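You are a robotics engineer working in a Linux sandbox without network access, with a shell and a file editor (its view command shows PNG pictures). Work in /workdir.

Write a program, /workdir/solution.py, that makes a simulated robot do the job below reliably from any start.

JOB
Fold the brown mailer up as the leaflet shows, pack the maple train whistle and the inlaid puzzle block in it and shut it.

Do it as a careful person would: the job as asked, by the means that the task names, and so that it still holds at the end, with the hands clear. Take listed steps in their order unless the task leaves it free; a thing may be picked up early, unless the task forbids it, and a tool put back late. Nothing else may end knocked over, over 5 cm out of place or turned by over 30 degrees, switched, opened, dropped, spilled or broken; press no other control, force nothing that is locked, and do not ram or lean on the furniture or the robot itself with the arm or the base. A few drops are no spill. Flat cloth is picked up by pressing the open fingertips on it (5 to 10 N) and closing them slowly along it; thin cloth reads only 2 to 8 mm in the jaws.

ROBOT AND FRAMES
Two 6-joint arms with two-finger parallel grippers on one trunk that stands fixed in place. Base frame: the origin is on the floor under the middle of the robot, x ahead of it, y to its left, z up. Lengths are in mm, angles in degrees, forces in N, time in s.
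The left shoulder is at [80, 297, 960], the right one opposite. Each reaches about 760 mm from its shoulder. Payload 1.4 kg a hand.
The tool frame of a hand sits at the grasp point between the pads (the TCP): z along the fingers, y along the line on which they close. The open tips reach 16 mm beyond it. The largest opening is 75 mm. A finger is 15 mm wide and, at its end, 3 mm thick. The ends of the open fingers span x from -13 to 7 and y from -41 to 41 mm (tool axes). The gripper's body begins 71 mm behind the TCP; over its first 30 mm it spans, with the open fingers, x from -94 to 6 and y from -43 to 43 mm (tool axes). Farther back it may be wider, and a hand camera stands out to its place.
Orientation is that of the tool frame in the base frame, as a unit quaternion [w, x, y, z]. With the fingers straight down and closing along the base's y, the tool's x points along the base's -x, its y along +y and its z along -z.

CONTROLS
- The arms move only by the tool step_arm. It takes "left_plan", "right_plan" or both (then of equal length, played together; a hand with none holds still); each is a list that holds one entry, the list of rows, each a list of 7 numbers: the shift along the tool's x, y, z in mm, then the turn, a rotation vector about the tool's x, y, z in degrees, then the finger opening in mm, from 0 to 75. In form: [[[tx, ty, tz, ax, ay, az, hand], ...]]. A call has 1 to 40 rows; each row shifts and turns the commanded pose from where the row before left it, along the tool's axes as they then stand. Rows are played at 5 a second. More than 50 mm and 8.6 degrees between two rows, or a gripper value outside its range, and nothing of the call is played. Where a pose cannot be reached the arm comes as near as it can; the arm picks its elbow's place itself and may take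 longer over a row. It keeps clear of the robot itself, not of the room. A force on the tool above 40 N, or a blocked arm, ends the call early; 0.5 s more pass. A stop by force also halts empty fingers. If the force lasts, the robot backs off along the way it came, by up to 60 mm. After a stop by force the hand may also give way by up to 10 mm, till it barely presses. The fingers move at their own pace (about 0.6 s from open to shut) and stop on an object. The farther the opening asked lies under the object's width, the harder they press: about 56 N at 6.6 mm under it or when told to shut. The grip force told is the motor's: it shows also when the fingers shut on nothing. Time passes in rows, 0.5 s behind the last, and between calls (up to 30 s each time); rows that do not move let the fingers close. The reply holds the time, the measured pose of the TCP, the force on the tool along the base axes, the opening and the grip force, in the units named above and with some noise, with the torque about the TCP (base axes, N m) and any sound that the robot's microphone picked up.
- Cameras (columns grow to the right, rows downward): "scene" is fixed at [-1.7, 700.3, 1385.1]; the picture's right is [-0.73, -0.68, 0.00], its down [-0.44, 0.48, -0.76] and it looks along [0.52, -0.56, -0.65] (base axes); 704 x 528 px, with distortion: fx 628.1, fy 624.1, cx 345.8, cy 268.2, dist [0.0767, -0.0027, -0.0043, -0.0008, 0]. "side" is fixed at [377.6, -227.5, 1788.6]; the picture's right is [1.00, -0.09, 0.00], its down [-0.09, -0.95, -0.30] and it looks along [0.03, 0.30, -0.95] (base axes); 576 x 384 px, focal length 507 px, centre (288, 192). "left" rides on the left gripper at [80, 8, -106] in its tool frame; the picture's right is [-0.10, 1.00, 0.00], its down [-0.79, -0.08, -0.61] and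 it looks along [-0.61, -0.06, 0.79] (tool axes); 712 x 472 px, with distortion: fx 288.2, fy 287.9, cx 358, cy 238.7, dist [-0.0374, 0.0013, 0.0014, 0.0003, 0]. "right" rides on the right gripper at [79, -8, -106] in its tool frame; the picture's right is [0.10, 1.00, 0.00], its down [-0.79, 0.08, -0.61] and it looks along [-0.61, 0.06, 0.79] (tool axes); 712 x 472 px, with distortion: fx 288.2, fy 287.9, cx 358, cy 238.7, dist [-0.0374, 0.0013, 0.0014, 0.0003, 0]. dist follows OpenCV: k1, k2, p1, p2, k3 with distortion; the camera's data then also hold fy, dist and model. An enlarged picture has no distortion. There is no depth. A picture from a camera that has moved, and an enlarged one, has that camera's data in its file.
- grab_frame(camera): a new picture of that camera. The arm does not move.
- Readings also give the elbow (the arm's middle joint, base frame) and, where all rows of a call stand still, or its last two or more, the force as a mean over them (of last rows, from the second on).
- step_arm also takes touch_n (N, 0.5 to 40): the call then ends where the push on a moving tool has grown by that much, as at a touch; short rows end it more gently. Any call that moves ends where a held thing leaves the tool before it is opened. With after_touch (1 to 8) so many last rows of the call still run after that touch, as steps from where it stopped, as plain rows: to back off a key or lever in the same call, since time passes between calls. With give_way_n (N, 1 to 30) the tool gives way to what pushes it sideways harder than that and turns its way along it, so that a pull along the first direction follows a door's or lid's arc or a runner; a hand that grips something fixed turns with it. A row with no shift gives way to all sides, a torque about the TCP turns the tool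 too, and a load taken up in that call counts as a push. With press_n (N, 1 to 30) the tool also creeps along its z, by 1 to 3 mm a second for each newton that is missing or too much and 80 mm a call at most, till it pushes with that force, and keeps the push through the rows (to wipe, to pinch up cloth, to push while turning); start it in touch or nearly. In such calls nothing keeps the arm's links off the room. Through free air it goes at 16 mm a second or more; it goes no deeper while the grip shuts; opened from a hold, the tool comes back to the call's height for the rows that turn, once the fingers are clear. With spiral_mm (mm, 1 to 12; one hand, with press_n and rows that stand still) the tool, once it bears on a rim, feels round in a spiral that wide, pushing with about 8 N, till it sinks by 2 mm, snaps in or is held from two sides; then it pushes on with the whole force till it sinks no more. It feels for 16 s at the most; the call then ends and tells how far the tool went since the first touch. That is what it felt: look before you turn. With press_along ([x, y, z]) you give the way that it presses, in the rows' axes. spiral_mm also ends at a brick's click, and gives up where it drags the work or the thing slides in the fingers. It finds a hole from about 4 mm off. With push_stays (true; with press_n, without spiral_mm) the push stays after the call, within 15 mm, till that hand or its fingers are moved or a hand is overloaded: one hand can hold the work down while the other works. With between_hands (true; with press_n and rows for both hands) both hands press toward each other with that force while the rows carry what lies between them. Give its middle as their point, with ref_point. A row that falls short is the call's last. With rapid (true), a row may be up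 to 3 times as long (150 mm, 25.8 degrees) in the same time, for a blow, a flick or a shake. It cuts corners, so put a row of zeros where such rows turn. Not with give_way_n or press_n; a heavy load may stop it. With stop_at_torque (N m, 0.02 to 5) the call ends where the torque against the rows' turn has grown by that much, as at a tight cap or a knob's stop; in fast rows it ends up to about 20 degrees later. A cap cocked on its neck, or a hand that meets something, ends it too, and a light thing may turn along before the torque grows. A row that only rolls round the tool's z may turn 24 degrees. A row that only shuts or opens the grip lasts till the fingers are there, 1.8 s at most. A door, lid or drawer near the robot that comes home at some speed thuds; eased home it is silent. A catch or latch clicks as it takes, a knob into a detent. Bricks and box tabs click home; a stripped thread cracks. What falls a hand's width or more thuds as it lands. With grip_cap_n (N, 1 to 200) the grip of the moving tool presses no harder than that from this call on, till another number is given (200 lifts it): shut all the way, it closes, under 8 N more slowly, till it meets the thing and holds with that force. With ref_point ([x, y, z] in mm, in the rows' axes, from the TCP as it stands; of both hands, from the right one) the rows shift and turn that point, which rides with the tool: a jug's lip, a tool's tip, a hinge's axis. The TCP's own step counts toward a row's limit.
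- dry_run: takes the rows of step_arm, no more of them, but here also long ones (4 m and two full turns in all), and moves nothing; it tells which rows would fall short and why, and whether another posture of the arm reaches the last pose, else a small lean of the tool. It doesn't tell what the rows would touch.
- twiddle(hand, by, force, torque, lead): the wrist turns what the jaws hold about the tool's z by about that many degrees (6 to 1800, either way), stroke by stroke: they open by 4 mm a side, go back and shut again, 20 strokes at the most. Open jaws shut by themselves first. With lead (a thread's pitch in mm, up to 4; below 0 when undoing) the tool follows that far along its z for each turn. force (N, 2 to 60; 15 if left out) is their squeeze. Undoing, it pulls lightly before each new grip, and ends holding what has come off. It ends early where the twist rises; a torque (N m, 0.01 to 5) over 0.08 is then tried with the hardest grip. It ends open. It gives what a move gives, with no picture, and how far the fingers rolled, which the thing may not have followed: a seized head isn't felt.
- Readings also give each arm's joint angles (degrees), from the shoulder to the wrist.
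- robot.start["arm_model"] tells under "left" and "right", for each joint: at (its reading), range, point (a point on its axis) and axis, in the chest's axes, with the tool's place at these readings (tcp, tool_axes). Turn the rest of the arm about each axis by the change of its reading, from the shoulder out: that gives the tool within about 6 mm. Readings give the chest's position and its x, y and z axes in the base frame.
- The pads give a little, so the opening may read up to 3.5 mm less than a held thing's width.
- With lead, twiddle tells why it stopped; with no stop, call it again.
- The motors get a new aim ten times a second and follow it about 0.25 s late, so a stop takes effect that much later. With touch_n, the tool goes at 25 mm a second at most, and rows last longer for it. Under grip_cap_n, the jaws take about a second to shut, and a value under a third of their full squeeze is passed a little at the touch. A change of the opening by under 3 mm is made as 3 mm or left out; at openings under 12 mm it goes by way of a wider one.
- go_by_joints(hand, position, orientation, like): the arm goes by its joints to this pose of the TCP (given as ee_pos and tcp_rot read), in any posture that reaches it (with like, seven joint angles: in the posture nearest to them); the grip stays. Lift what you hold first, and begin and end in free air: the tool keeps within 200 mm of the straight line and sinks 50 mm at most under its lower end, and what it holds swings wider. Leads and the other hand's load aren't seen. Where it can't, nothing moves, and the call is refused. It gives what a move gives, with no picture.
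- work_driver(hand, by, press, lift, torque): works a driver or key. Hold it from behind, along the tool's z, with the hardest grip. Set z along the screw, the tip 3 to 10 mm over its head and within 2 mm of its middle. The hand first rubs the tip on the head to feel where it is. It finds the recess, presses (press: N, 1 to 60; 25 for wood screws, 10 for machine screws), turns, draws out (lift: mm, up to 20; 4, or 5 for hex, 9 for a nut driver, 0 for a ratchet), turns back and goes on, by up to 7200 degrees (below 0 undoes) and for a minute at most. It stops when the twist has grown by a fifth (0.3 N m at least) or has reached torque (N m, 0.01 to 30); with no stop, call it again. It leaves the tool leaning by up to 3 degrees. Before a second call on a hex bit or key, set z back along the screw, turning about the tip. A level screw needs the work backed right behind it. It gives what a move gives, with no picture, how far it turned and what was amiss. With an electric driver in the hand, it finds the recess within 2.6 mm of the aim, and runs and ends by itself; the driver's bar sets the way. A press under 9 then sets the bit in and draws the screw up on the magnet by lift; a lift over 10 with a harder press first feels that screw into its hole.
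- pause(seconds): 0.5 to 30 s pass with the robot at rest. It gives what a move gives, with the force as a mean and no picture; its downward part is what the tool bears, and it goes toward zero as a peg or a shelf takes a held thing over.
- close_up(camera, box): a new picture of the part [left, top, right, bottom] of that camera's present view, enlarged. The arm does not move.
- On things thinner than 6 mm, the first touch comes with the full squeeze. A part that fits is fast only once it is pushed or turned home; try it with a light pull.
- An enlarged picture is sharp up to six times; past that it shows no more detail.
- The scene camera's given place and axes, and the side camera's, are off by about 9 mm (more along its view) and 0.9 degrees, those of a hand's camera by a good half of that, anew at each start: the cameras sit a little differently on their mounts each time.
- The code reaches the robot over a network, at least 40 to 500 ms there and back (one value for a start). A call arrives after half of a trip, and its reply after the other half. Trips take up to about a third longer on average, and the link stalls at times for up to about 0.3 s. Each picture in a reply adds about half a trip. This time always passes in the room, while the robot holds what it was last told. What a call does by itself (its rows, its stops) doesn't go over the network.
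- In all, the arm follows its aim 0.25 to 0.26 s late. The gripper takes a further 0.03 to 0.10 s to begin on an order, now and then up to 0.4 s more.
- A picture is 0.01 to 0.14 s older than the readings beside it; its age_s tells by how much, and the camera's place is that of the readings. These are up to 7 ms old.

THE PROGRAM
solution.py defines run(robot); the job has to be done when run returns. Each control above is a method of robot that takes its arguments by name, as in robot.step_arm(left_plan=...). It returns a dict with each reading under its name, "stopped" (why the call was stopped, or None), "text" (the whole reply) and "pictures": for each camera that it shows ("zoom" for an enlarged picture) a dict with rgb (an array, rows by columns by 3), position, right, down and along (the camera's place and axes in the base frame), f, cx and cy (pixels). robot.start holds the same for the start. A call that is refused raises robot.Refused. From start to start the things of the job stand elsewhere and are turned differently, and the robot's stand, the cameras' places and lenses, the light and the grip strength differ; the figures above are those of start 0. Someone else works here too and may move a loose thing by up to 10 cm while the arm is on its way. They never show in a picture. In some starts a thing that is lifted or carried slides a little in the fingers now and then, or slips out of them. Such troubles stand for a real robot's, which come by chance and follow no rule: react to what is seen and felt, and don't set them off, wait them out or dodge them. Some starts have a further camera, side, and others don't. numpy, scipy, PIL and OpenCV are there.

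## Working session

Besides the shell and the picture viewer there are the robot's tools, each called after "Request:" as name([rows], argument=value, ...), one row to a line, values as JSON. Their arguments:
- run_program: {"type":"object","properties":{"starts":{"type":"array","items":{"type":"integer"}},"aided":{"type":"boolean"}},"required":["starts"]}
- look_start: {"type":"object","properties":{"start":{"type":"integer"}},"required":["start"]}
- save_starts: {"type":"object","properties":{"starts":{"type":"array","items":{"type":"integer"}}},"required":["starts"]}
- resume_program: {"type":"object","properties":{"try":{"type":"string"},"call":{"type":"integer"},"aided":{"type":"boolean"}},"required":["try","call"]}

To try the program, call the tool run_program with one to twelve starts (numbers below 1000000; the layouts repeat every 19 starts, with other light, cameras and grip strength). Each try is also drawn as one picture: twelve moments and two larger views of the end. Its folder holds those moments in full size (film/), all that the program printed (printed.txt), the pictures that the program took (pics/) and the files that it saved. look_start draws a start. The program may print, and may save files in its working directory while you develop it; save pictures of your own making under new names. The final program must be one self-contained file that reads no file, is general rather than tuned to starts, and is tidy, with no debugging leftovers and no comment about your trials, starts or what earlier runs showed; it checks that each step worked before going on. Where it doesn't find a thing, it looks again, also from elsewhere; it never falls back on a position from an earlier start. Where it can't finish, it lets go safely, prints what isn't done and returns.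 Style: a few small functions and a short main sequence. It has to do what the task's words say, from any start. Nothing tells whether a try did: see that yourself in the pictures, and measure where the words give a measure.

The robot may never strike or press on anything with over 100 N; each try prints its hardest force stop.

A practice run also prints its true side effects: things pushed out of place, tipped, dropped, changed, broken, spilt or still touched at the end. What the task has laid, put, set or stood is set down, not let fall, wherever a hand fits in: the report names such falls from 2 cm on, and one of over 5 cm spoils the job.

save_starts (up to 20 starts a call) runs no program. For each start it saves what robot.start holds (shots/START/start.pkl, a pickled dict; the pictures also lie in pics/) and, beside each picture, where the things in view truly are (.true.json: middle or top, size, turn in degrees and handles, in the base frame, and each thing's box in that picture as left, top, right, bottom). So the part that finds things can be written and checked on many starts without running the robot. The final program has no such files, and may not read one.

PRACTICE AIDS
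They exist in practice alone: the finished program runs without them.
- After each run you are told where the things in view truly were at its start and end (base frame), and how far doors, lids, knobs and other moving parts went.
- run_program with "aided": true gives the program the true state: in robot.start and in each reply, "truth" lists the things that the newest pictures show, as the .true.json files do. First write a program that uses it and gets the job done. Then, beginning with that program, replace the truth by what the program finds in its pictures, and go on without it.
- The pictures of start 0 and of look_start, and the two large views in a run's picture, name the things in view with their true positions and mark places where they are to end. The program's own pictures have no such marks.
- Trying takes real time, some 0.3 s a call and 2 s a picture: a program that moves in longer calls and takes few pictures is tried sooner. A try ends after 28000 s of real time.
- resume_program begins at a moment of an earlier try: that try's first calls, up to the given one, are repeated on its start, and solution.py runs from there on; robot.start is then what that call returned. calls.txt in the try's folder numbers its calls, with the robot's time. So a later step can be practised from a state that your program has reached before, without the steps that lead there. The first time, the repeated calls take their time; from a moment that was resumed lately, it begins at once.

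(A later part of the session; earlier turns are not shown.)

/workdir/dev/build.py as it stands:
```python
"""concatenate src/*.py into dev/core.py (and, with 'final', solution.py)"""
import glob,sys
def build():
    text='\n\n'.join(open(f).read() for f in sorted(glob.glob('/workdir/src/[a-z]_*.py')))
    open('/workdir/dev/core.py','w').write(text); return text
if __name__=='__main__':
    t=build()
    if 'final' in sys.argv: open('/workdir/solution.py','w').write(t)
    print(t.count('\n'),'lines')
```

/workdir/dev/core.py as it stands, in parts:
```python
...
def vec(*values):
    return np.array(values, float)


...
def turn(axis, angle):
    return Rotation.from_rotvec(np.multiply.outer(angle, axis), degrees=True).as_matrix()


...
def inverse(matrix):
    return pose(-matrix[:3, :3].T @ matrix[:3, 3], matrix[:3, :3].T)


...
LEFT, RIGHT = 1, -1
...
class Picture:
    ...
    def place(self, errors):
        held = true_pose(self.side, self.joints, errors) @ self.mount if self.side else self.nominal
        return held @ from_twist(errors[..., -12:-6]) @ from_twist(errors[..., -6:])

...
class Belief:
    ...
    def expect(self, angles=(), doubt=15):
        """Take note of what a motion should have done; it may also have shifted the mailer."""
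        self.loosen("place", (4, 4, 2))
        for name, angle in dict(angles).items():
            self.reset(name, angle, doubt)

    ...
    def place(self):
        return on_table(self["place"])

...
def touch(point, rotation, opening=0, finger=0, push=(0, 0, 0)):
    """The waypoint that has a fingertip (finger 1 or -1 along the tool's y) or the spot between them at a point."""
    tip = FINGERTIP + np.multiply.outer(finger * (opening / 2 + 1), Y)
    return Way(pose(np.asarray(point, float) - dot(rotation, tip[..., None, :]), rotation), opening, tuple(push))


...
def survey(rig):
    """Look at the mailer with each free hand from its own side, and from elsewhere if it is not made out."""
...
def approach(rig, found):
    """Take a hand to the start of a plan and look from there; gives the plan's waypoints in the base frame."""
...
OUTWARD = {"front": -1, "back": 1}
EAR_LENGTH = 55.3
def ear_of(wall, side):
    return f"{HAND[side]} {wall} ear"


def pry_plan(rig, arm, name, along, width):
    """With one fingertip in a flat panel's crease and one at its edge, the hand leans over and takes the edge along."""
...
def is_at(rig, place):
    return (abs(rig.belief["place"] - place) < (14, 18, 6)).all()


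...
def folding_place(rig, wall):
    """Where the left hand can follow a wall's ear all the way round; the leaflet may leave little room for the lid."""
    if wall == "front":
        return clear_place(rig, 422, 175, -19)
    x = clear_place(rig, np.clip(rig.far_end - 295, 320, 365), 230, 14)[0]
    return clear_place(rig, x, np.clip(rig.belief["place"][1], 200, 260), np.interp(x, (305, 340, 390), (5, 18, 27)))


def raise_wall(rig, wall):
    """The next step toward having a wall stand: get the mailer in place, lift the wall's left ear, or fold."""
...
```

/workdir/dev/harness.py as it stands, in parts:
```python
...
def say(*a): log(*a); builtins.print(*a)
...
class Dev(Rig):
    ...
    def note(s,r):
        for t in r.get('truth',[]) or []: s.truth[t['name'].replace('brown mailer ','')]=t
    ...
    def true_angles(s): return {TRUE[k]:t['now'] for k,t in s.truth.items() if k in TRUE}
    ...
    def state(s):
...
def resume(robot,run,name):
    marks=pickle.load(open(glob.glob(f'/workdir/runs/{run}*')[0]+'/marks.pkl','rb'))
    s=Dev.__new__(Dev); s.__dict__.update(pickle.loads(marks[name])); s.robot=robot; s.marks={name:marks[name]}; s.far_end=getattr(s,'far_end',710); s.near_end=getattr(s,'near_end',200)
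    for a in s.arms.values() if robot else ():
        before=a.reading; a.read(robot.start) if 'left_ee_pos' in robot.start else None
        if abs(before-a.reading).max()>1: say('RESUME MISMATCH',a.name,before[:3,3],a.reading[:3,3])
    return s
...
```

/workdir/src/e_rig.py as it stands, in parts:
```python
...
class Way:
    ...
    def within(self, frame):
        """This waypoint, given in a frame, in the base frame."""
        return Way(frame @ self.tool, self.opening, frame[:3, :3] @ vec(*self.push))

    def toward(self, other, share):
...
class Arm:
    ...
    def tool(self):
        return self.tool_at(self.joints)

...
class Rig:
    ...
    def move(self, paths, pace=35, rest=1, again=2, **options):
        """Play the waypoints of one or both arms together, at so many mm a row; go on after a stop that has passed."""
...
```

```bash
cd /workdir/runs; sed -n '/MARK back/,/MARK raise_walls/p' 068_start1912/log.txt | cut -c1-200; echo; sed -n '/MARK turned/,/MARK pack_items/p' 068_start1912/log.txt | cut -c1-200;  sed -n '/MARK fold_ears/,/MARK side left/p' 068_start1914/log.txt | cut -c1-230
```

```text
MARK back 150 t=516  06:17
--- raise_wall front
[153] glance 91/156 [0.2 0.1 0.9] 
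pinch right [ 8. 12.  9.  9. 10.  9. 14.  9. 19.  9. 24.  9. 29.  9. 29.] 0.6
[157] shut r[ 67.1 -66.8 106.3] F[-4 -1  1] w2/56 
[158] dragged r[ 67.4 -65.6 107. ] F[ 2  2 -1] w2/56 
[160] away r[  69.6 -148.5  125.2] F[ 1  2 -1] w32/0 
[168] t=583 seen 0.75 B=82 lid=4 Lb=-7 Rb=-14 | [423. 187. -19.] 
--- raise_wall front
[170] glance 235/323 [ 1.2 -0.3 -0.1] 
pry left [39. 28. 29. 31. 21. 14. 18. 29.] 5.1
[176] caught l[-83.6 123.1   1.6] F[ 2  4 11] w56/4 
[177] leant l[-86.7  96.4   6.9] F[1 2 7] w11/0 
[186] t=640 seen 0.76 B=81 lid=5 Lb=-7 Rb=-14 | [423. 184. -18.] 
--- raise_wall front
[188] glance 245/325 [0.7 0.1 0.1] 
pry left [40. 28. 28. 31. 30. 14. 26. 39.] 5.1
[193] caught l[-82.7 122.5   1.9] F[ 1  3 12] w59/4 
[194] leant l[-82.   97.8  10.4] F[2 1 5] w19/0 
[203] t=696 seen 0.76 B=80 lid=5 Lb=-7 Rb=-14 | [423. 182. -18.] 
--- raise_wall front
[205] glance 242/324 [ 1.  -0.1 -0.1] 
pry left [29. 23. 22. 22. 15.  9. 12. 23.] 5.0
[211] caught l[-84.2 122.    2. ] F[ 2  4 11] w60/7 
[212] leant l[-84.1  96.4   9.6] F[-3  1 10] w18/0 
[221] t=753 seen 0.76 B=79 lid=5 Lf=8 Lb=-8 Rb=-14 | [423. 181. -18.] 
--- raise_wall front
[223] glance 226/312 [ 0.9 -0.2 -0. ] 
pry left [30. 24. 23. 23. 17. 10. 13. 25.] 5.0
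[228] caught l[-83.1 122.3   1.8] F[ 2  3 11] w59/7 
[229] leant l[-82.7  97.8  11.3] F[-2  2  8] w21/0 
[238] t=809 seen 0.78 B=79 lid=5 Lf=9 Lb=-8 Rb=-14 | [423. 179. -17.] 
--- raise_wall front
[240] glance 229/317 [ 1.  -0.  -0.1] 
pry left [32. 26. 25. 25. 19. 12. 15. 29.] 5.0
[245] caught l[-82.9 121.4   2.1] F[ 1  3 11] w58/6 
[246] leant l[-82.4  96.8  11.4] F[-1  3  9] w21/0 
[255] t=864 seen 0.79 B=78 lid=5 Lf=8 Lb=-8 Rb=-14 | [423. 176. -17.] 
--- raise_wall front
[257] glance 234/317 [ 0.7 -0.1 -0.1] 
pry left [32. 26. 26. 25. 21. 13. 16. 30.] 5.0
[264] caught l[-82.4 122.3   1.8] F[ 2  3 10] w60/4 
[265] leant l[-81.6  98.5  13. ] F[1 0 6] w26/0 
[274] t=921 seen 0.80 B=78 lid=4 Lf=9 Lb=-7 Rb=-14 | [423. 173. -16.] 
--- raise_wall front
[276] glance 237/316 [ 0.5  0.2 -0. ] 
pry left [33. 27. 27. 27. 23. 14. 17. 33.] 5.0
[282] caught l[-82.  121.7   2.1] F[ 1  3 11] w60/6 
[283] leant l[-81.  104.   23.5] F[-1  3 10] w49/8 
[292] t=976 seen 0.79 B=77 lid=4 Lf=28 Lb=-7 Rb=-14 | [424. 170. -16.] 
--- raise_wall front
[294] glance 94/84 [ 0.1 -0.4  0.6] 
pinch left [14.  1. 10. 16. 16. 16. 16.  8. -3.  1. 12. 16.  5.] 10.6
[299] shut l[-91.8 111.7  15. ] F[0 2 0] w2/56 
[300] fold 140 l[-40.5 111.7  30.8] F[0 0 1] w2/56 
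[304] away l[-55.1 121.1  73.1] F[0 0 0] w33/0 
[312] t=1067 seen 0.74 F=80 B=77 lid=4 Lb=-7 Rb=-14 | [431. 169. -13.] 
MARK raise_walls 312 t=1067  06:22

MARK turned 537 t=1820  06:34
--- pack whistle
[539] spot whistle 0.99 [ 344.8 -148.2] 48
pack right [ 3.  6.  0. -0.] 10.093329369857031
[544] spot whistle 0.99 [ 344.7 -147.6] 47
item [ 0.4  0.5  0.   0.   0.  -0.9] 0.98994184
[547] around r[  72.1 -223.1    5.9] F[ 0 -1  5] w54/0 
[548] grip r[  72.  -222.9    5.7] F[-1 -2  4] w32/56 
[551] glance 70/152 [2.5 1.4 0.4] 
[556] laid r[32.6 -7.5 11.6] F[-1  0  5] w32/56 
[559] spot whistle 0.96 [413.5  62.8] 62
[568] t=1905 seen 0.64  | [383.  80. -28.] 
--- pack puzzle block
[570] spot puzzle block 0.96 [ 412.1 -208.5] 40
pack right [45. 12.  5. -4.] 7.6776448696330695
[574] spot puzzle block 0.98 [ 411.6 -209.6] 39
item [-1.1 -0.5  0.   0.   0.  -1.1] 0.9829907
[577] around r[ 159.6 -247.1    4.2] F[0 1 3] w70/0 
[578] grip r[ 160.5 -247.5    4. ] F[0 1 4] w47/56 
[582] !! ASTRAY glance 36.0 191.0 
[585] laid r[ 157.1 -247.4    4.5] F[-1 -1  2] w47/56 
[595] t=1990 seen 0.64  | [383.  80. -28.] 
--- pack puzzle block
[597] spot puzzle block 0.91 [ 408.1 -208.1] 40
pack right [45. 12.  5. -4.] 7.705550760840589
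[600] spot puzzle block 0.98 [ 408.8 -207.4] 42
item [1.  0.1 0.  0.  0.  1.1] 0.9822924
[602] around r[ 155.7 -243.6    4. ] F[0 0 2] w70/0 
[603] grip r[ 156.3 -243.3    3.9] F[0 0 3] w47/57 
[606] glance 72/207 [ 3.5  0.9 -1.1] 
[612] laid r[-15.6 -26.9   9.5] F[1 3 4] w47/56 
[615] spot puzzle block 0.82 [352.7  63.6] 60
[624] t=2069 seen 0.65  | [383.  81. -28.] 
MARK pack_items 624 t=2069  06:36
MARK fold_ears 337 t=1273  06:26
--- fold_side left 2
[339] glance 178/199 [ 0.3 -0.8  0. ] 
pinch left [36.  8.  9.  2.  9.] 1.8
[344] shut l[44.1 95.7 34.5] F[-2  0  0] w2/53 
[345] beyond l[31.9 96.  26.6] F[1 0 1] w2/53 
[348] away l[ 5.9 94.9 62.8] F[ 2  1 -1] w32/0 
side [ 8. 15. 23. 23. 30. 30. 18. 14. 13. 15. 12. 10.  9.  9.  9.] 2.113973763478629
[350] glance 214/279 [ 0.2 -1.3 -0.6] 
[357] under l[ -3.1 206.5   9.8] F[ 0  2 -3] w0/40 
[359] over l[-10.2  78.3  52.8] F[1 0 1] w57/0 
[360] shut l[-10.   97.9  10.2] F[ 1  1 -6] w2/53 r[-58.  -29.1  39.2] F[-1 -3  5] w3/53 
MARK squeezed left 360 t=1329  06:27
[362] away l[-39.1  94.1  89.2] F[ 1  0 -1] w32/0 
[367] t=1351 seen 0.68 F=87 B=81 Lf=91 Lb=91 Rf=96 Rb=88 | [397. 202.   2.] 
--- fold_side left 2
[369] glance 126/168 [-0.3 -0.7  0.3] 
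pinch left [23.  8.  8.  1.  8.] 1.2
[375] shut l[38.9 96.8 32.6] F[-2  0  1] w2/53 
[376] beyond l[33.2 96.9 28.9] F[-1  0  5] w2/53 
[379] away l[10.4 94.6 67.2] F[ 1  1 -1] w32/0 
side [15. 14. 22. 22. 29. 30. 17. 13. 16. 14. 11. 13. 13. 12. 13.] 2.1825960578656884
[381] glance 142/187 [ 0.3 -1.8 -0.2] 
[386] under l[  0.  207.8  11.5] F[ 2  2 -2] w0/40 
[388] over l[ 2.5 75.1 60.3] F[-1 -2  3] w57/0 
[389] shut l[ 2.9 90.7 14.3] F[ 2 -2 -3] w9/52 r[-65.8 -36.   37.6] F[-1 -3  6] w3/52 
MARK squeezed left 389 t=1407  06:29
[393] regrip l[ 1.  93.  26.1] F[ 1 -1  0] w9/52 
[395] away r[-68.3 -67.6  63. ] F[ 1  2 -1] w33/0 
[398] lean 0 l[-0.2 94.1 25.6] F[ 1 -1  6] w9/53 
[399] lean 2 l[-1.5 93.6 25.2] F[ 2  0 11] w9/53 
   >> 400 heard: click, click
[400] lean 4 l[-2.4 94.2 24.5] F[ 0  0 18] w9/54 
[403] away l[-41.7  94.6  93.4] F[2 1 0] w39/0 
[411] t=1473 seen 0.71 F=88 B=86 LO=89 LI=90 Lf=91 Lb=90 Rf=96 Rb=91 | [395. 201.   2.] 
MARK side left 411 t=1473  06:30
```

```bash
cd /workdir/runs; for d in 068_*; do echo "== $d"; grep -A12 -E "caught" $d/log.txt | grep -E "caught|leant|seen" | awk '/caught/{c=$0;getline l;getline s; print c " || " l " || " s}' | sed 's/  */ /g; s/\[[0-9]*\] //g' | cut -c1-190; done
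```

```text
== 068_start1900
caught l[ 82.2 121.5 2.6] F[ 0 3 12] w60/5 || leant l[ 83.5 105.3 24.5] F[-1 3 11] w50/8 || t=176 seen 0.82 Lb=23 | [314. 253. -24.] 
caught l[-82.7 123.1 1.3] F[ 1 3 10] w56/4 || leant l[-82. 106.4 21.9] F[-1 4 10] w50/8 || t=594 seen 0.81 B=83 Lf=25 Lb=-6 Rb=-14 | [421. 189. -18.] 
== 068_start1904
caught l[ 83.9 122.6 1.2] F[ 0 2 12] w59/4 || leant l[ 83.2 100.2 10.7] F[-1 2 8] w20/0 || t=169 seen 0.90 | [326. 277. 16.] 
caught l[ 79.6 122.7 0.9] F[ 1 3 12] w61/6 || leant l[79.7 98.7 11.9] F[1 1 8] w24/0 || t=221 seen 0.90 | [327. 279. 16.] 
caught l[ 83.3 122.6 0.8] F[0 2 9] w59/7 || leant l[82.3 99.3 10.9] F[-3 3 8] w22/0 || t=274 seen 0.90 Lb=4 | [327. 279. 16.] 
caught l[ 80.7 123.4 0.5] F[ 2 2 12] w60/4 || leant l[ 80. 107.4 22.3] F[-1 2 12] w49/8 || t=328 seen 0.92 Lb=25 | [328. 277. 16.] 
caught l[-82.8 123.8 -0.1] F[ 2 4 10] w56/4 || leant l[-83.1 95.1 6.1] F[-1 2 6] w13/0 || t=688 seen 0.82 B=82 Lb=-7 Rb=-14 | [420. 234. -16.] 
caught l[-81.9 124.4 0.3] F[ 2 3 10] w52/5 || leant l[-81.9 104.8 21.3] F[ 0 3 10] w49/8 || t=744 seen 0.80 B=81 Lf=25 Lb=-7 Rb=-14 | [420. 231. -16.] 
== 068_start1905
caught l[ 83.6 121. 1. ] F[ 3 3 11] w62/4 || leant l[84.5 99.1 14.5] F[-1 2 10] w30/0 || t=179 seen 0.82 Lb=5 | [384. 175. -37.] 
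caught l[ 82.7 121.9 1.1] F[ 4 3 10] w56/7 || leant l[ 83.7 106.8 23.7] F[ 2 3 11] w50/7 || t=242 seen 0.83 Lb=27 | [383. 175. -37.] 
caught l[-82.9 122.2 1. ] F[ 3 3 10] w62/6 || leant l[-82. 98.8 12.7] F[-2 2 6] w25/0 || t=654 seen 0.84 B=81 Lb=-7 Rb=-14 | [421. 177. -18.] 
caught l[-82.1 124.4 1.1] F[ 0 3 10] w52/7 || leant l[-81.3 107.3 23.9] F[ 0 4 11] w48/7 || t=713 seen 0.83 B=80 Lf=26 Lb=-7 Rb=-14 | [422. 176. -18.] 
== 068_start1909
caught l[ 79.8 123.4 0.3] F[-2 3 12] w60/7 || leant l[79.6 98.2 11.8] F[ 4 -3 8] w22/0 || t=168 seen 0.92 Lb=6 | [408. 173. 9.] 
caught l[ 79.4 123. 0.7] F[-2 3 13] w63/4 || leant l[ 79.1 108.5 23. ] F[-5 6 12] w50/8 || t=222 seen 0.93 Lb=27 | [407. 174. 9.] 
caught l[-82.2 122. 1.1] F[1 3 9] w62/4 || leant l[-82.5 97.1 10.8] F[-1 2 6] w22/0 || t=633 seen 0.83 B=82 Lb=-6 Rb=-14 | [425. 177. -18.] 
caught l[-81.9 122.9 1.4] F[ 2 4 10] w60/7 || leant l[-81.4 98.9 13.2] F[1 2 6] w29/0 || t=688 seen 0.84 B=81 lid=4 Lf=7 Lb=-6 Rb=-14 | [426. 177. -17.] 
caught l[-81.3 123.4 1.3] F[ 1 2 10] w58/4 || leant l[-80.6 104.4 24.4] F[ 0 2 10] w46/6 || t=747 seen 0.84 B=80 lid=4 Lf=30 Lb=-5 Rb=-14 | [425. 173. -17.] 
== 068_start1911
caught l[ 82.6 122.8 3.5] F[-1 3 15] w63/4 || leant l[ 82.1 107.3 25.8] F[-4 4 14] w50/7 || t=177 seen 0.94 Lb=23 | [365. 53. -6.] 
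caught l[-82.9 122.8 2.9] F[ 1 3 10] w60/8 || leant l[-82.4 105.5 24.1] F[-1 3 10] w50/6 || t=580 seen 0.80 B=82 Lf=25 Lb=-6 Rb=-14 | [419. 174. -18.] 
== 068_start1912
caught l[ 83.1 121.8 2.3] F[ 3 3 12] w60/5 || leant l[82.1 94.1 4. ] F[ 3 -1 6] w0/0 || t=175 seen 0.93 Lb=8 | [363. 203. -21.] 
caught l[ 85.7 122.6 2.5] F[ 2 3 12] w59/5 || leant l[ 86.3 105.9 23.9] F[ 2 1 12] w50/7 || t=234 seen 0.93 Lb=29 | [363. 202. -21.] 
caught l[-83.6 123.1 1.6] F[ 2 4 11] w56/4 || leant l[-86.7 96.4 6.9] F[1 2 7] w11/0 || t=640 seen 0.76 B=81 lid=5 Lb=-7 Rb=-14 | [423. 184. -18.] 
caught l[-82.7 122.5 1.9] F[ 1 3 12] w59/4 || leant l[-82. 97.8 10.4] F[2 1 5] w19/0 || t=696 seen 0.76 B=80 lid=5 Lb=-7 Rb=-14 | [423. 182. -18.] 
caught l[-84.2 122. 2. ] F[ 2 4 11] w60/7 || leant l[-84.1 96.4 9.6] F[-3 1 10] w18/0 || t=753 seen 0.76 B=79 lid=5 Lf=8 Lb=-8 Rb=-14 | [423. 181. -18.] 
caught l[-83.1 122.3 1.8] F[ 2 3 11] w59/7 || leant l[-82.7 97.8 11.3] F[-2 2 8] w21/0 || t=809 seen 0.78 B=79 lid=5 Lf=9 Lb=-8 Rb=-14 | [423. 179. -17.] 
caught l[-82.9 121.4 2.1] F[ 1 3 11] w58/6 || leant l[-82.4 96.8 11.4] F[-1 3 9] w21/0 || t=864 seen 0.79 B=78 lid=5 Lf=8 Lb=-8 Rb=-14 | [423. 176. -17.] 
caught l[-82.4 122.3 1.8] F[ 2 3 10] w60/4 || leant l[-81.6 98.5 13. ] F[1 0 6] w26/0 || t=921 seen 0.80 B=78 lid=4 Lf=9 Lb=-7 Rb=-14 | [423. 173. -16.] 
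caught l[-82. 121.7 2.1] F[ 1 3 11] w60/6 || leant l[-81. 104. 23.5] F[-1 3 10] w49/8 || t=976 seen 0.79 B=77 lid=4 Lf=28 Lb=-7 Rb=-14 | [424. 170. -16.] 
== 068_start1914
caught l[ 83.2 124.7 4.2] F[-2 3 13] w57/8 || leant l[ 83.1 108.9 27.4] F[-2 4 11] w50/9 || t=180 seen 0.83 Lb=24 | [309. 159. 6.] 
caught l[-82.8 122.6 1.8] F[ 1 4 11] w62/6 || leant l[-82.4 97.4 13. ] F[0 1 4] w24/0 || t=612 seen 0.83 B=82 lid=4 Lb=-7 Rb=-14 | [415. 178. -17.] 
caught l[-81.3 122.4 2.2] F[ 0 3 11] w62/7 || leant l[-81.5 105.1 23.7] F[-1 3 11] w51/5 || t=670 seen 0.84 B=80 lid=4 Lf=26 Lb=-7 Rb=-14 | [416. 175. -16.] 
== 068_start1915
caught l[ 81.4 122. 3.6] F[-5 3 15] w64/6 || leant l[ 79.3 108.4 23.9] F[ 3 -3 12] w50/8 || t=167 seen 0.93 Lb=24 | [420. 29. 4.] 
caught l[-83.6 121.5 3.6] F[ 1 3 12] w63/7 || leant l[-83.3 99.9 16.5] F[0 1 9] w34/0 || t=566 seen 0.79 B=81 lid=4 Lf=14 Lb=-7 Rb=-16 | [425. 175. -18.] 
caught l[-83.2 122.6 3.4] F[ 0 3 12] w58/5 || leant l[-83.1 105.9 25.1] F[ 2 0 11] w46/7 || t=619 seen 0.78 B=80 Lf=33 Lb=-7 Rb=-16 | [425. 174. -18.] 
```

```bash
cd /workdir/runs; grep -E "^(38[5-9]|39[01]|48[5-9]|490) " 068_start1904/trace.txt | sed 's/  */ /g' | cut -c1-260; grep -E "^(27[89]|28[0-3]|24[2-6]) " 068_start1912/trace.txt | sed 's/  */ /g' | cut -c1-260
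```

```text
385 ['park', 'travel'] r goal [-45. -15. 110. 70. 90. 0.] cmd [-0.2 -1.2 0.2 0.2 0.3 0.3] got [ 0.5 -0.8 -0.1 -0.3 0.3 0.4] real [-0.1 -0. -0. 0.1 -0.1 -0.1] F [ 1. -1. 1.] T [0.01, 0.0, 0.04] w32
386 ['fold_side', 'latch'] l goal [ -5.4 11.9 146.1 -10.6 89.6 -0.8] cmd [-0.4 1.5 1.5 2.2 2. -1.2] got [-0.1 -0. 0.2 -0.2 0.6 -0.2] real [ 0. -0. -0. -0. 0.1 0. ] F [1. 0. 4.] T [-0.28, -0.23, 0.01] w8
387 ['fold_side', 'latch'] l goal [ -4. 11.9 146.3 -10.9 92. -0.5] cmd [-0.1 2.6 2.5 4.4 5. -2.7] got [-0.5 0.2 0.6 -0.9 -0.2 -0.1] real [-0. -0. -0.1 0.2 -0. -0.1] F [2. 0. 9.] T [-0.89, 0.06, 0.11] w9
388 ['fold_side', 'latch'] l goal [ -2.6 11.9 146.5 -11.2 94.5 -0.3] cmd [-0.1 3.3 3.2 5.9 7.3 -4.2] got [-0.4 0.3 0.4 -0.2 0.1 0.1] real [ 0.1 0. 0. -0. 0.1 0. ] F [ 1. 2. 13.] T [-1.56, 0.18, 0.11] w9
389 ['fold_side', 'latch'] l goal [ -1.2 12. 146.6 -11.5 96.9 -0.1] cmd [-0.1 4. 3.7 7.2 8.8 -5.5] got [-0.6 0.4 0.4 -0.2 0.1 0.2] real [ 0. -0. -0. 0.1 0.1 0. ] F [ 3. 1. 13.] T [-2.02, 0.19, 0.2] w10
390 ['fold_side', 'latch'] l goal [ 0.2 12.1 146.7 -11.7 99.4 0.1] cmd [-0.1 4.6 3.9 8. 9.8 -6.5] got [-1.6 0.1 0.6 -0.1 -1.5 0.1] real [-0. 0. -0.1 0.1 0. -0. ] F [ 3. 1. 14.] T [-2.12, 0.23, 0.23] w11
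391 ['fold_side', 'latch'] l goal [ 1.6 12.4 146.7 -12. 101.8 0.3] cmd [-0.1 5.2 3.9 8.4 10.4 -7.1] got [-3. -0.1 0.6 0.1 -4. -0.1] real [-0. 0. -0.1 0.1 0. -0. ] F [ 3. 0. 14.] T [-2.12, 0.2, 0.27] w11
485 ['fold_side', 'latch'] l goal [ -4.1 14.2 140.6 -2.6 90.8 0.9] cmd [-0.2 1.2 1.2 3.5 0.2 -0.6] got [-0.4 0. 0.1 1.3 0.2 -0.1] real [ 0. -0. 0.1 -0.1 -0. 0. ] F [-1. -0. 5.] T [-0.05, -0.21, 0.07] w8
486 ['fold_side', 'latch'] l goal [ -2.8 14.2 140.7 -2.7 93.2 1.2] cmd [ 0. 2.3 2.1 5.4 3.4 -1.6] got [-0.4 -0. 0.6 0.8 0.2 0.2] real [-0. 0. 0. 0. 0. 0.1] F [-1. 2. 9.] T [-0.81, -0.51, 0.04] w9
487 ['fold_side', 'latch'] l goal [ -1.4 14.2 140.8 -2.9 95.6 1.6] cmd [ 0. 3.1 2.8 6.7 5.7 -3. ] got [-0.6 0.1 1. 0.3 0.1 0.6] real [-0.1 -0.1 0. 0. -0.1 -0.1] F [-1. 3. 11.] T [-1.44, -0.64, 0.13] w9
488 ['fold_side', 'latch'] l goal [ -0.1 14.4 140.8 -3. 98. 2. ] cmd [ 0. 3.9 3.2 7.8 7.4 -4.2] got [-1. 0.4 0.6 0.6 -0.5 0.6] real [-0. -0. 0. -0. 0.1 -0.1] F [-1. 3. 14.] T [-1.96, -0.52, 0.07] w10
489 ['fold_side', 'latch'] l goal [ 1.2 14.6 140.8 -3.1 100.4 2.4] cmd [ 0. 4.6 3.4 8.5 8.4 -4.9] got [-0.7 0.5 0.6 0.6 0.2 0.7] real [-0.1 -0. -0.1 -0. -0.1 -0.1] F [-1. 4. 16.] T [-2.24, -0.43, 0.07] w12
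490 ['fold_side', 'latch'] l goal [ 2.6 14.8 140.8 -3.2 102.8 2.7] cmd [ 0. 5. 3.4 8.8 9. -5.5] got [-0.8 0.6 0.5 0.7 0.2 0.6] real [-0. 0.1 -0.1 0.1 0. -0. ] F [-2. 3. 18.] T [-2.44, -0.56, 0.04] w13
242 ['settle', 'settle'] l goal [ -1.9 35.1 110.3 32.3 87.3 -21.4] cmd [ 0.2 0.2 0.4 -0.7 -0.4 0. ] got [-0.1 -0.5 -0. -0.1 0. -0.4] real [-0. 0.1 -0.1 0. -0.1 0. ] F [-1. 1. 2.] T [0.02, 0.03, 0.01] w75
243 ['settle', 'settle'] l goal [ -1.9 35.1 110.3 32.3 87.3 -21.4] cmd [ 0.3 0.6 0.4 -0.7 -0.4 0.3] got [ 0.1 -0.1 -0. -0. 0. -0.1] real [-0. -0. -0.1 0.1 -0.1 -0. ] F [-1. 1. 1.] T [-0.01, 0.0, -0.01] w75
244 ['lift_ear', 'pry'] l goal [ -1.9 36.9 110.7 30.1 87.3 -21.4] cmd [ 0.3 3.5 1.7 -2.7 -0.9 0.3] got [ 0.4 0.2 -0.4 0.8 0.6 0.3] real [ 0. -0. 0.1 -0.1 0.1 0.1] F [-1. -0. 13.] T [0.36, -0.15, -0.05] w75
245 ['lift_ear', 'pry'] l goal [ -0.2 35.9 112. 29.1 89.2 -19.6] cmd [ 0.3 2.4 1.7 -2.6 -0.6 0.9] got [-0.4 0.2 -0.3 0.2 0.2 -0.1] real [-0. -0. -0. 0.1 -0.1 -0.1] F [ 2. 2. 11.] T [-0.37, 0.21, -0.03] w58
246 ['lift_ear', 'pry'] l goal [ 27.1 44.4 111.8 32.5 142. 13.4] cmd [ 0.3 3.2 0.7 -4.8 -7.5 3.2] got [-0. 1. 0.2 -2.2 -1.9 1.1] real [ 0. -0. 0. -0.1 0. -0. ] F [0. 3. 9.] T [0.02, -0.02, 0.04] w21
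278 ['settle', 'settle'] l goal [ -0.9 34.6 111.2 31.7 87.2 -19.3] cmd [ 0.3 0.4 0.5 -0.7 -0.3 0.2] got [-0. -0.2 -0.2 0.1 -0. -0.5] real [-0. 0.1 -0.1 0.2 0. 0.1] F [-1. -1. 1.] T [0.03, 0.01, -0.02] w75
279 ['settle', 'settle'] l goal [ -0.9 34.6 111.2 31.8 87.2 -19.3] cmd [ 0.3 0.5 0.7 -0.8 -0.3 0.6] got [-0.1 -0.1 -0.2 -0.1 0. -0.1] real [-0. 0. -0.1 0.1 0. -0. ] F [-1. 1. 1.] T [0.06, 0.01, -0.01] w75
280 ['settle', 'settle'] l goal [ -0.9 34.6 111.2 31.8 87.2 -19.3] cmd [ 0.3 0.6 0.8 -0.8 -0.3 0.7] got [-0.1 0.1 -0.2 0.2 -0. 0.2] real [ 0. -0. -0.1 -0. 0.1 0. ] F [-1. 1. 1.] T [0.03, -0.04, -0.05] w75
281 ['lift_ear', 'pry'] l goal [ -0.9 36.4 111.6 29.5 87.2 -19.3] cmd [ 0.3 3.3 2. -2.9 -0.7 0.6] got [ 0.1 0.1 -0.3 0.3 0.8 0.6] real [ 0. -0.1 0. -0. -0.1 0. ] F [-0. -1. 14.] T [0.44, -0.04, 0.09] w75
282 ['lift_ear', 'pry'] l goal [ 0.8 35.5 112.7 28.6 89.1 -17.5] cmd [ 0.4 2.1 2.1 -2.7 -0.4 1.2] got [-0.5 0.1 -0.2 -0.1 0.1 0.1] real [ 0.1 -0. 0. 0. 0.1 -0.1] F [ 2. 3. 11.] T [-0.31, 0.16, -0.01] w60
283 ['lift_ear', 'pry'] l goal [ 28.1 45.5 109.6 36. 141.5 16.7] cmd [ 0.4 3. 1. -5.4 -7.2 3.4] got [-0.3 -0.1 0.5 -1.4 0.7 0. ] real [ 0.1 0. -0. 0. 0.1 0.1] F [ 0. 3. 10.] T [-0.08, 0.03, 0.05] w49
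```

```bash
cd /workdir; ls dev | tr '\n' ' '; grep -n -B2 -A22 "^def pry(" src_ctx6/*.py src_ctx9/*.py | cut -d- -f3- | cut -c1-170 | head -70
```

```text
__pycache__ all43.sh build.py core.py dry.py dw.sh ed.py exp.py geo.py grid.py harness.py harness_ctx9.py last.sh layouts.py lib.py log.txt model.py mont.py obs.py plan.py t1.py t10.py t11.py t12.py t13.py t14.py t15.py t16.py t17.py t18.py t19.py t2.py t20.py t21.py t22.py t23.py t24.py t25.py t26.py t27.py t28.py t29.py t3.py t30.py t31.py t32.py t33.py t34.py t35.py t36.py t37.py t38.py t39.py t4.py t40.py t41.py t42.py t43.py t44.py t45.py t46.py t47.py t48.py t49.py t5.py t50.py t51.py t52.py t53.py t54.py t6.py t7.py t8.py t9.py top.py vis0.py walls.sh 

src_ctx6/g_walls.py:34:def pry(rig, found):
    arm = found.arm
    hover, down, closed, levelled, begun, leaning, loose, clear = (way.within(rig.belief.place) for way in found.ways)
    travel(rig, arm, hover)
    rig.settle(arm)
    rig.move({arm: [replace(down, push=(0, 0, 0)), down]}, pace=6, rest=2)
    shutting = [closed] * 2 + [closed.toward(levelled, share) for share in np.linspace(0, 1, 10)]
    rig.move({arm: [replace(way, opening=0) for way in shutting]}, grip_cap_n=6)
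    rig.st("caught", arm)
    leans = [levelled.toward(begun, 0.4), levelled.toward(begun, 0.7), begun, leaning]
    rig.move({arm: [replace(way, opening=0) for way in leans]}, pace=12)
    rig.st("leant", arm)
    rig.move({arm: [replace(leaning, opening=75, push=(0, 0, -3)), loose, clear]}, grip_cap_n=200)


def ear_stages(rig, wall, side, folds, places=None):
    """Stages that pinch an ear's corner and then carry its wall through some angles, the ear bending as suits the arm."""
    ear, angles = ear_of(wall, side), rig.belief.angles
    slant, flip, bend = grid(range(30, 111, 10), (1, -1), range(-40, 81, 5))
    corner = np.column_stack([OUTWARD[wall] * (59 + np.interp(slant, (0, 45, 90), (48, 40, 27))),
                              side * (95 + np.interp(slant, (0, 45, 90), (20, 35, 47))), np.full(len(slant), BOARD / 2)])
    fingers = -between(OUTWARD[wall] * X, side * Y, slant)
    grasps, families = pose(corner, axes_from(fingers, flip[:, None] * np.cross(Z, fingers))), slant * flip



src_ctx9/g_walls.py:34:def pry(rig, found):
    arm, (_, down, closed, levelled, begun, leaning, loose, clear) = found.arm, approach(rig, found)
    log("pry", arm.name, np.round(found.spares), round(found.cost, 1))
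    rig.move({arm: [replace(down, push=(0, 0, 0)), down]}, pace=6, rest=2)
    shutting = [closed] * 2 + [closed.toward(levelled, share) for share in np.linspace(0, 1, 10)]
    rig.move({arm: [replace(way, opening=0) for way in shutting]}, grip_cap_n=6)
    rig.st("caught", arm)
    leans = [levelled.toward(begun, 0.4), levelled.toward(begun, 0.7), begun, leaning]
    rig.move({arm: [replace(way, opening=0) for way in leans]}, pace=12)
    rig.st("leant", arm)
    rig.move({arm: [replace(leaning, opening=75, push=(0, 0, -3)), loose, clear]}, grip_cap_n=200)


def ear_stages(rig, wall, side, folds, places=None):
    """Stages that pinch an ear's corner and then carry its wall through some angles, the ear bending as suits the arm."""
    ear, angles = ear_of(wall, side), rig.belief.angles
    slant, flip, bend = grid(range(30, 111, 10), (1, -1), range(-40, 81, 5))
    corner = np.column_stack([OUTWARD[wall] * (59 + np.interp(slant, (0, 45, 90), (48, 40, 27))),
                              side * (95 + np.interp(slant, (0, 45, 90), (20, 35, 47))), np.full(len(slant), BOARD / 2)])
    fingers = -between(OUTWARD[wall] * X, side * Y, slant)
    grasps, families = pose(corner, axes_from(fingers, flip[:, None] * np.cross(Z, fingers))), slant * flip
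    now, first = panel_pose(ear, angles) @ grasps, panel_pose(ear, {wall: folds[0], ear: bend}) @ grasps
    around = pose(apply(now, -7 * Z) - apply(first, -7 * Z)) @ first
```

```bash
cd /workdir/runs; for d in 0[3-6]*; do n=$(grep -c "leant" $d/log.txt 2>/dev/null); [ "${n:-0}" -gt 0 ] && echo "$d $(grep leant $d/log.txt | sed -E 's/.* w([0-9]+)\/.*/\1/' | tr '\n' ' ')"; done | cut -c1-100 | tail -50; grep -h -A3 "caught" 05*/log.txt | grep -E "caught|leant" | head -30 | cut -c1-140
```

```text
039_start9 50 0 27 50 
060_start0 49 11 50    >> 410 the right forearm leant on something, up to 7 N    >> 412 the right fo
060_start17 50 26 49 
060_start5 12 49 
060_start9 11 50 27 50 
061_start19 50 26 50 
061_start20 0 25 29 49 17 29 49 
061_start21 29 50 
061_start22 50 23 47 
061_start23 27 51 18 49 
061_start24 32 12 48 
061_start25 23 50 50 
061_start26 32 48 28 49 
061_start27 25 50 
061_start29 26 48 22 50 
061_start34 49 21 21 50 
061_start37 14 26 0 48 5 46 
062_start38 50 26 50 
062_start41 50 50 
062_start43 50 51 
062_start44 50 48 
062_start45 28 49 21 21 50 
062_start46 22 50 15 49 
062_start48 11 50 50 
062_start50 0 50 30 49    >> 501 the left forearm leant on something, up to 4 N 
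062_start51 19 50 50    >> 291 the left forearm leant on something, up to 4 N    >> 304 the left for
062_start53 50 23 50 
062_start55 21 51 24 48 
062_start56 0 27 50 51 
064_start39 0 50 18 30 50 
064_start40 23 51 0 50 
064_start41 28 49 29 50 
064_start44 28 50 28 47 
064_start45 48 27 48 
064_start46 25 17 50 22 26 50 
064_start48 17 22 49 28 51 
064_start51 0 51 32 50 
068_start1900 50 50 
068_start1904 20 24 22 49 13 49 
068_start1905 30 50 25 48 
068_start1909 22 50 22 29 46 
068_start1911 50 50 
068_start1912 0 50 11 19 18 21 21 26 49 
068_start1914 50 24 51 
068_start1915 50 34 46 
```

```bash
cd /workdir; cp -r src src_ctx12; cat > dev/expry.py <<'EOF'
from plan import *
def trial(rig,wall,press,cap,cap2,inward=0,top=40):
    arm=rig.left; ear=ear_of(wall,LEFT)
    found=pry_plan(rig,arm,ear,OUTWARD[wall]*83,EAR_LENGTH)
    ways=approach(rig,found); inw=-rig.belief.place[:3,1]*inward
    hover,down,closed,levelled,begun,leaning,loose,clear=ways
    down,closed,levelled,begun,leaning=[replace(w,push=vec(0,0,-press)+inw*(k>1)) for k,w in enumerate((down,closed,levelled,begun,leaning))]
    rig.move({arm: [replace(down, push=(0, 0, 0)), down]}, pace=6, rest=2)
    shutting = [closed] * 2 + [closed.toward(levelled, share) for share in np.linspace(0, 1, 10)]
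    rig.move({arm: [replace(way, opening=0) for way in shutting]}, grip_cap_n=cap)
    w0=arm.width; t0=rig.tip(arm); f0=rig.belief.place[:3,:3].T@arm.force
    leans = [levelled.toward(begun, 0.4), levelled.toward(begun, 0.7), begun, begun.toward(leaning,(top-12)/40)]
    rig.move({arm: [replace(way, opening=0) for way in leans]}, pace=12,grip_cap_n=cap2)
    a=rig.true_angles()[ear]
    say(f'P{press} c{cap}/{cap2} i{inward}: w{w0:.0f} out{t0[1]+w0/2:.0f} Fy{f0[1]:.0f} -> w{arm.width:.0f} ear {a:.0f}','OK' if a>top-12 else '--')
    rig.move({arm:[replace(levelled,opening=0)]},pace=12)
    rig.move({arm:[replace(levelled,opening=75,push=(0,0,0)),hover]},grip_cap_n=200,rest=3)
    if rig.true_angles()[ear]>5:
        tip=lambda z,p: touch((OUTWARD[wall]*83,112,z),turn(X,0)@inverse(rig.belief.place)[:3,:3]@hover.tool[:3,:3],0,0,(0,0,-p)).within(rig.belief.place)
        rig.move({arm:[tip(40,0)]},rest=4); rig.move({arm:[tip(3,0),tip(3,8)]},pace=8,rest=8); rig.move({arm:[tip(40,0),replace(tip(40,0),opening=75)]},rest=4)
    rig.belief.expect({ear:rig.true_angles()[ear]},3)
EOF
cat > solution.py <<'EOF'
import sys; sys.path.insert(0,'/workdir/dev')
from expry import *
def run(robot):
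    rig=resume(robot,'068_start1912','back'); rig.note(robot.start)
    raise_wall(rig,'front'); survey(rig)
    for rep in range(3):
        for p in ((12,6,6),(12,6,4),(18,6,6),(18,6,4),(12,4,4),(12,6,2.5),(12,6,6,3),(18,7.5,5,2)):
            try: trial(rig,'front',*p)
            except Astray: survey(rig)
        say(rig.state())
        if not is_at(rig,folding_place(rig,'front')): raise_wall(rig,'front'); survey(rig)
EOF
cd dev; python3 build.py
```

```text
1951 lines
```

Request:
resume_program(try="068_start1912", call=150, aided=true)

```text
start 1912: the program ran to its end; ended at 1466 s after 407 calls; force stops 2, the hardest at 40 N; side effects: none; picture: runs/069_start1912/film.png
truly, at the start (base frame, mm): brown mailer middle [367.0, 205.0, 741.0], turned -111.0 degrees; maple train whistle middle [352.0, -146.0, 752.0], turned -132.0 degrees; brown mailer inside top [371.0, 203.0, 743.0], turned -111.0 degrees; inlaid puzzle block middle [413.0, -207.0, 752.0], turned -139.0 degrees; brown mailer front wall middle [285.0, 236.0, 741.0], turned to 0.0 degrees (shut 90.0, open 0.0); brown mailer left front ear middle [329.0, 349.0, 741.0], turned to -0.0 degrees (shut 90.0, open 0.0); brown mailer left outer wall middle [413.0, 324.0, 741.0], turned to -0.0 degrees (shut 90.0, open 0.0); brown mailer back wall middle [450.0, 173.0, 741.0], turned to -0.0 degrees (shut 90.0, open 0.0); brown mailer left wall top middle [425.0, 355.0, 741.0], turned to 0.0 degrees (shut 90.0, open 0.0); brown mailer left back ear middle [492.0, 287.0, 741.0], turned to 0.0 degrees (shut 90.0, open 0.0); brown mailer right front ear middle [243.0, 123.0, 741.0], turned to -0.0 degrees (shut 90.0, open 0.0); brown mailer right outer wall middle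 [322.0, 85.0, 741.0], turned to -0.0 degrees (shut 90.0, open 0.0); brown mailer left inner wall middle [436.0, 385.0, 741.0], turned to 0.0 degrees (shut 90.0, open 0.0); brown mailer right wall top middle [310.0, 54.0, 741.0], turned to 0.0 degrees (shut 90.0, open 0.0); brown mailer right back ear middle [406.0, 60.0, 741.0], turned to 0.0 degrees (shut 90.0, open 0.0); brown mailer lid middle [531.0, 142.0, 741.0], turned to -0.0 degrees (shut 90.0, open 0.0)
truly, at the end (base frame, mm): brown mailer middle [430.0, 185.0, 741.0], turned -109.0 degrees; maple train whistle middle [348.0, -185.0, 752.0], turned -127.0 degrees; brown mailer inside top [434.0, 184.0, 743.0], turned -109.0 degrees; inlaid puzzle block middle [415.0, -240.0, 752.0], turned -134.0 degrees; brown mailer left front ear middle [387.0, 327.0, 747.0], turned to 12.6 degrees (shut 90.0, open 0.0); brown mailer front wall middle [347.0, 214.0, 742.0], turned to 0.0 degrees (shut 90.0, open 0.0); brown mailer left inner wall middle [493.0, 368.0, 742.0], turned to -0.0 degrees (shut 90.0, open 0.0); brown mailer left wall top middle [482.0, 337.0, 742.0], turned to -0.0 degrees (shut 90.0, open 0.0); brown mailer left outer wall middle [472.0, 306.0, 742.0], turned to 0.1 degrees (shut 90.0, open 0.0); order tray middle [383.0, -219.0, 746.0], turned -129.0 degrees; brown mailer left lid wing middle [548.0, 260.0, 856.0], turned to -0.5 degrees (shut 90.0, open 0.0); brown mailer left back ear middle [534.0, 278.0, 768.0], turned to -3.9 degrees (shut 90.0, open 0.0); brown mailer tuck flap middle [532.0, 151.0, 935.0], turned to -0.0 degrees (shut 90.0, open 0.0); brown mailer lid middle [513.0, 157.0, 855.0], turned to 0.5 degrees (shut 90.0, open 0.0); brown mailer right front ear middle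 [309.0, 99.0, 742.0], turned to 0.4 degrees (shut 90.0, open 0.0)
truly, parts that move: brown mailer front wall turns from 90 (shut) to 0 (open) degrees: 0 at the start, -0.1 to 5 on the way, 0 at the end; brown mailer left front ear turns from 90 (shut) to 0 (open) degrees: -0 at the start, -0.1 to 70 on the way, 12.6 at the end; brown mailer left outer wall turns from 90 (shut) to 0 (open) degrees: -0 at the start, -0 to 5.5 on the way, 0.1 at the end; brown mailer back wall turns from 90 (shut) to 0 (open) degrees: -0 at the start, -0.3 to 146.7 on the way, 75.8 at the end; brown mailer left wall top turns from 90 (shut) to 0 (open) degrees: 0 at the start, 0 to 0 on the way, -0 at the end; brown mailer left back ear turns from 90 (shut) to 0 (open) degrees: 0 at the start, -31.7 to 64.8 on the way, -3.9 at the end; brown mailer right front ear turns from 90 (shut) to 0 (open) degrees: -0 at the start, -0 to 0.6 on the way, 0.4 at the end; brown mailer right outer wall turns from 90 (shut) to 0 (open) degrees: -0 at the start, -0 to 0.8 on the way, 0.3 at the end
P12 c6/6 i0: w59 out152 Fy3 -> w35 ear 6 --
P18 c6/6 i0: w59 out150 Fy4 -> w51 ear 52 OK
P18 c6/4 i0: w57 out148 Fy3 -> w48 ear 56 OK
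P12 c4/4 i0: w57 out149 Fy2 -> w47 ear 57 OK
P12 c6/2.5 i0: w57 out149 Fy2 -> w47 ear 56 OK
P12 c6/6 i3: w58 out149 Fy5 -> w51 ear 56 OK
B=78 Lf=20 Lb=-4 Rb=-12 | [406. 141. -14.] z741 t0
P12 c6/6 i0: w48 out146 Fy3 -> w42 ear 70 OK
P12 c6/4 i0: w55 out148 Fy2 -> w50 ear 57 OK
P18 c6/6 i0: w59 out150 Fy3 -> w49 ear 58 OK
P18 c6/4 i0: w57 out148 Fy3 -> w50 ear 57 OK
P12 c4/4 i0: w58 out149 Fy2 -> w50 ear 57 OK
P12 c6/2.5 i0: w56 out150 Fy1 -> w45 ear 59 OK
P12 c6/6 i3: w57 out149 Fy6 -> w50 ear 58 OK
P18 c7.5/5 i2: w58 out149 Fy5 -> w46 ear 60 OK
B=76 Lf=12 Lb=-4 Rb=-12 | [429. 120.  -2.] z741 t0
P12 c6/6 i0: w59 out151 Fy3 -> w49 ear 58 OK
P12 c6/4 i0: w56 out149 Fy2 -> w44 ear 60 OK
P18 c6/6 i0: w61 out150 Fy3 -> w46 ear 58 OK
P18 c6/4 i0: w59 out150 Fy4 -> w20 ear 20 --
P12 c6/2.5 i0: w58 out151 Fy3 -> w46 ear 57 OK
P12 c6/6 i3: w55 out148 Fy5 -> w48 ear 56 OK
P18 c7.5/5 i2: w55 out148 Fy6 -> w48 ear 58 OK
B=76 Lf=12 Lb=-4 Rb=-12 | [424. 157. -13.] z741 t0
```

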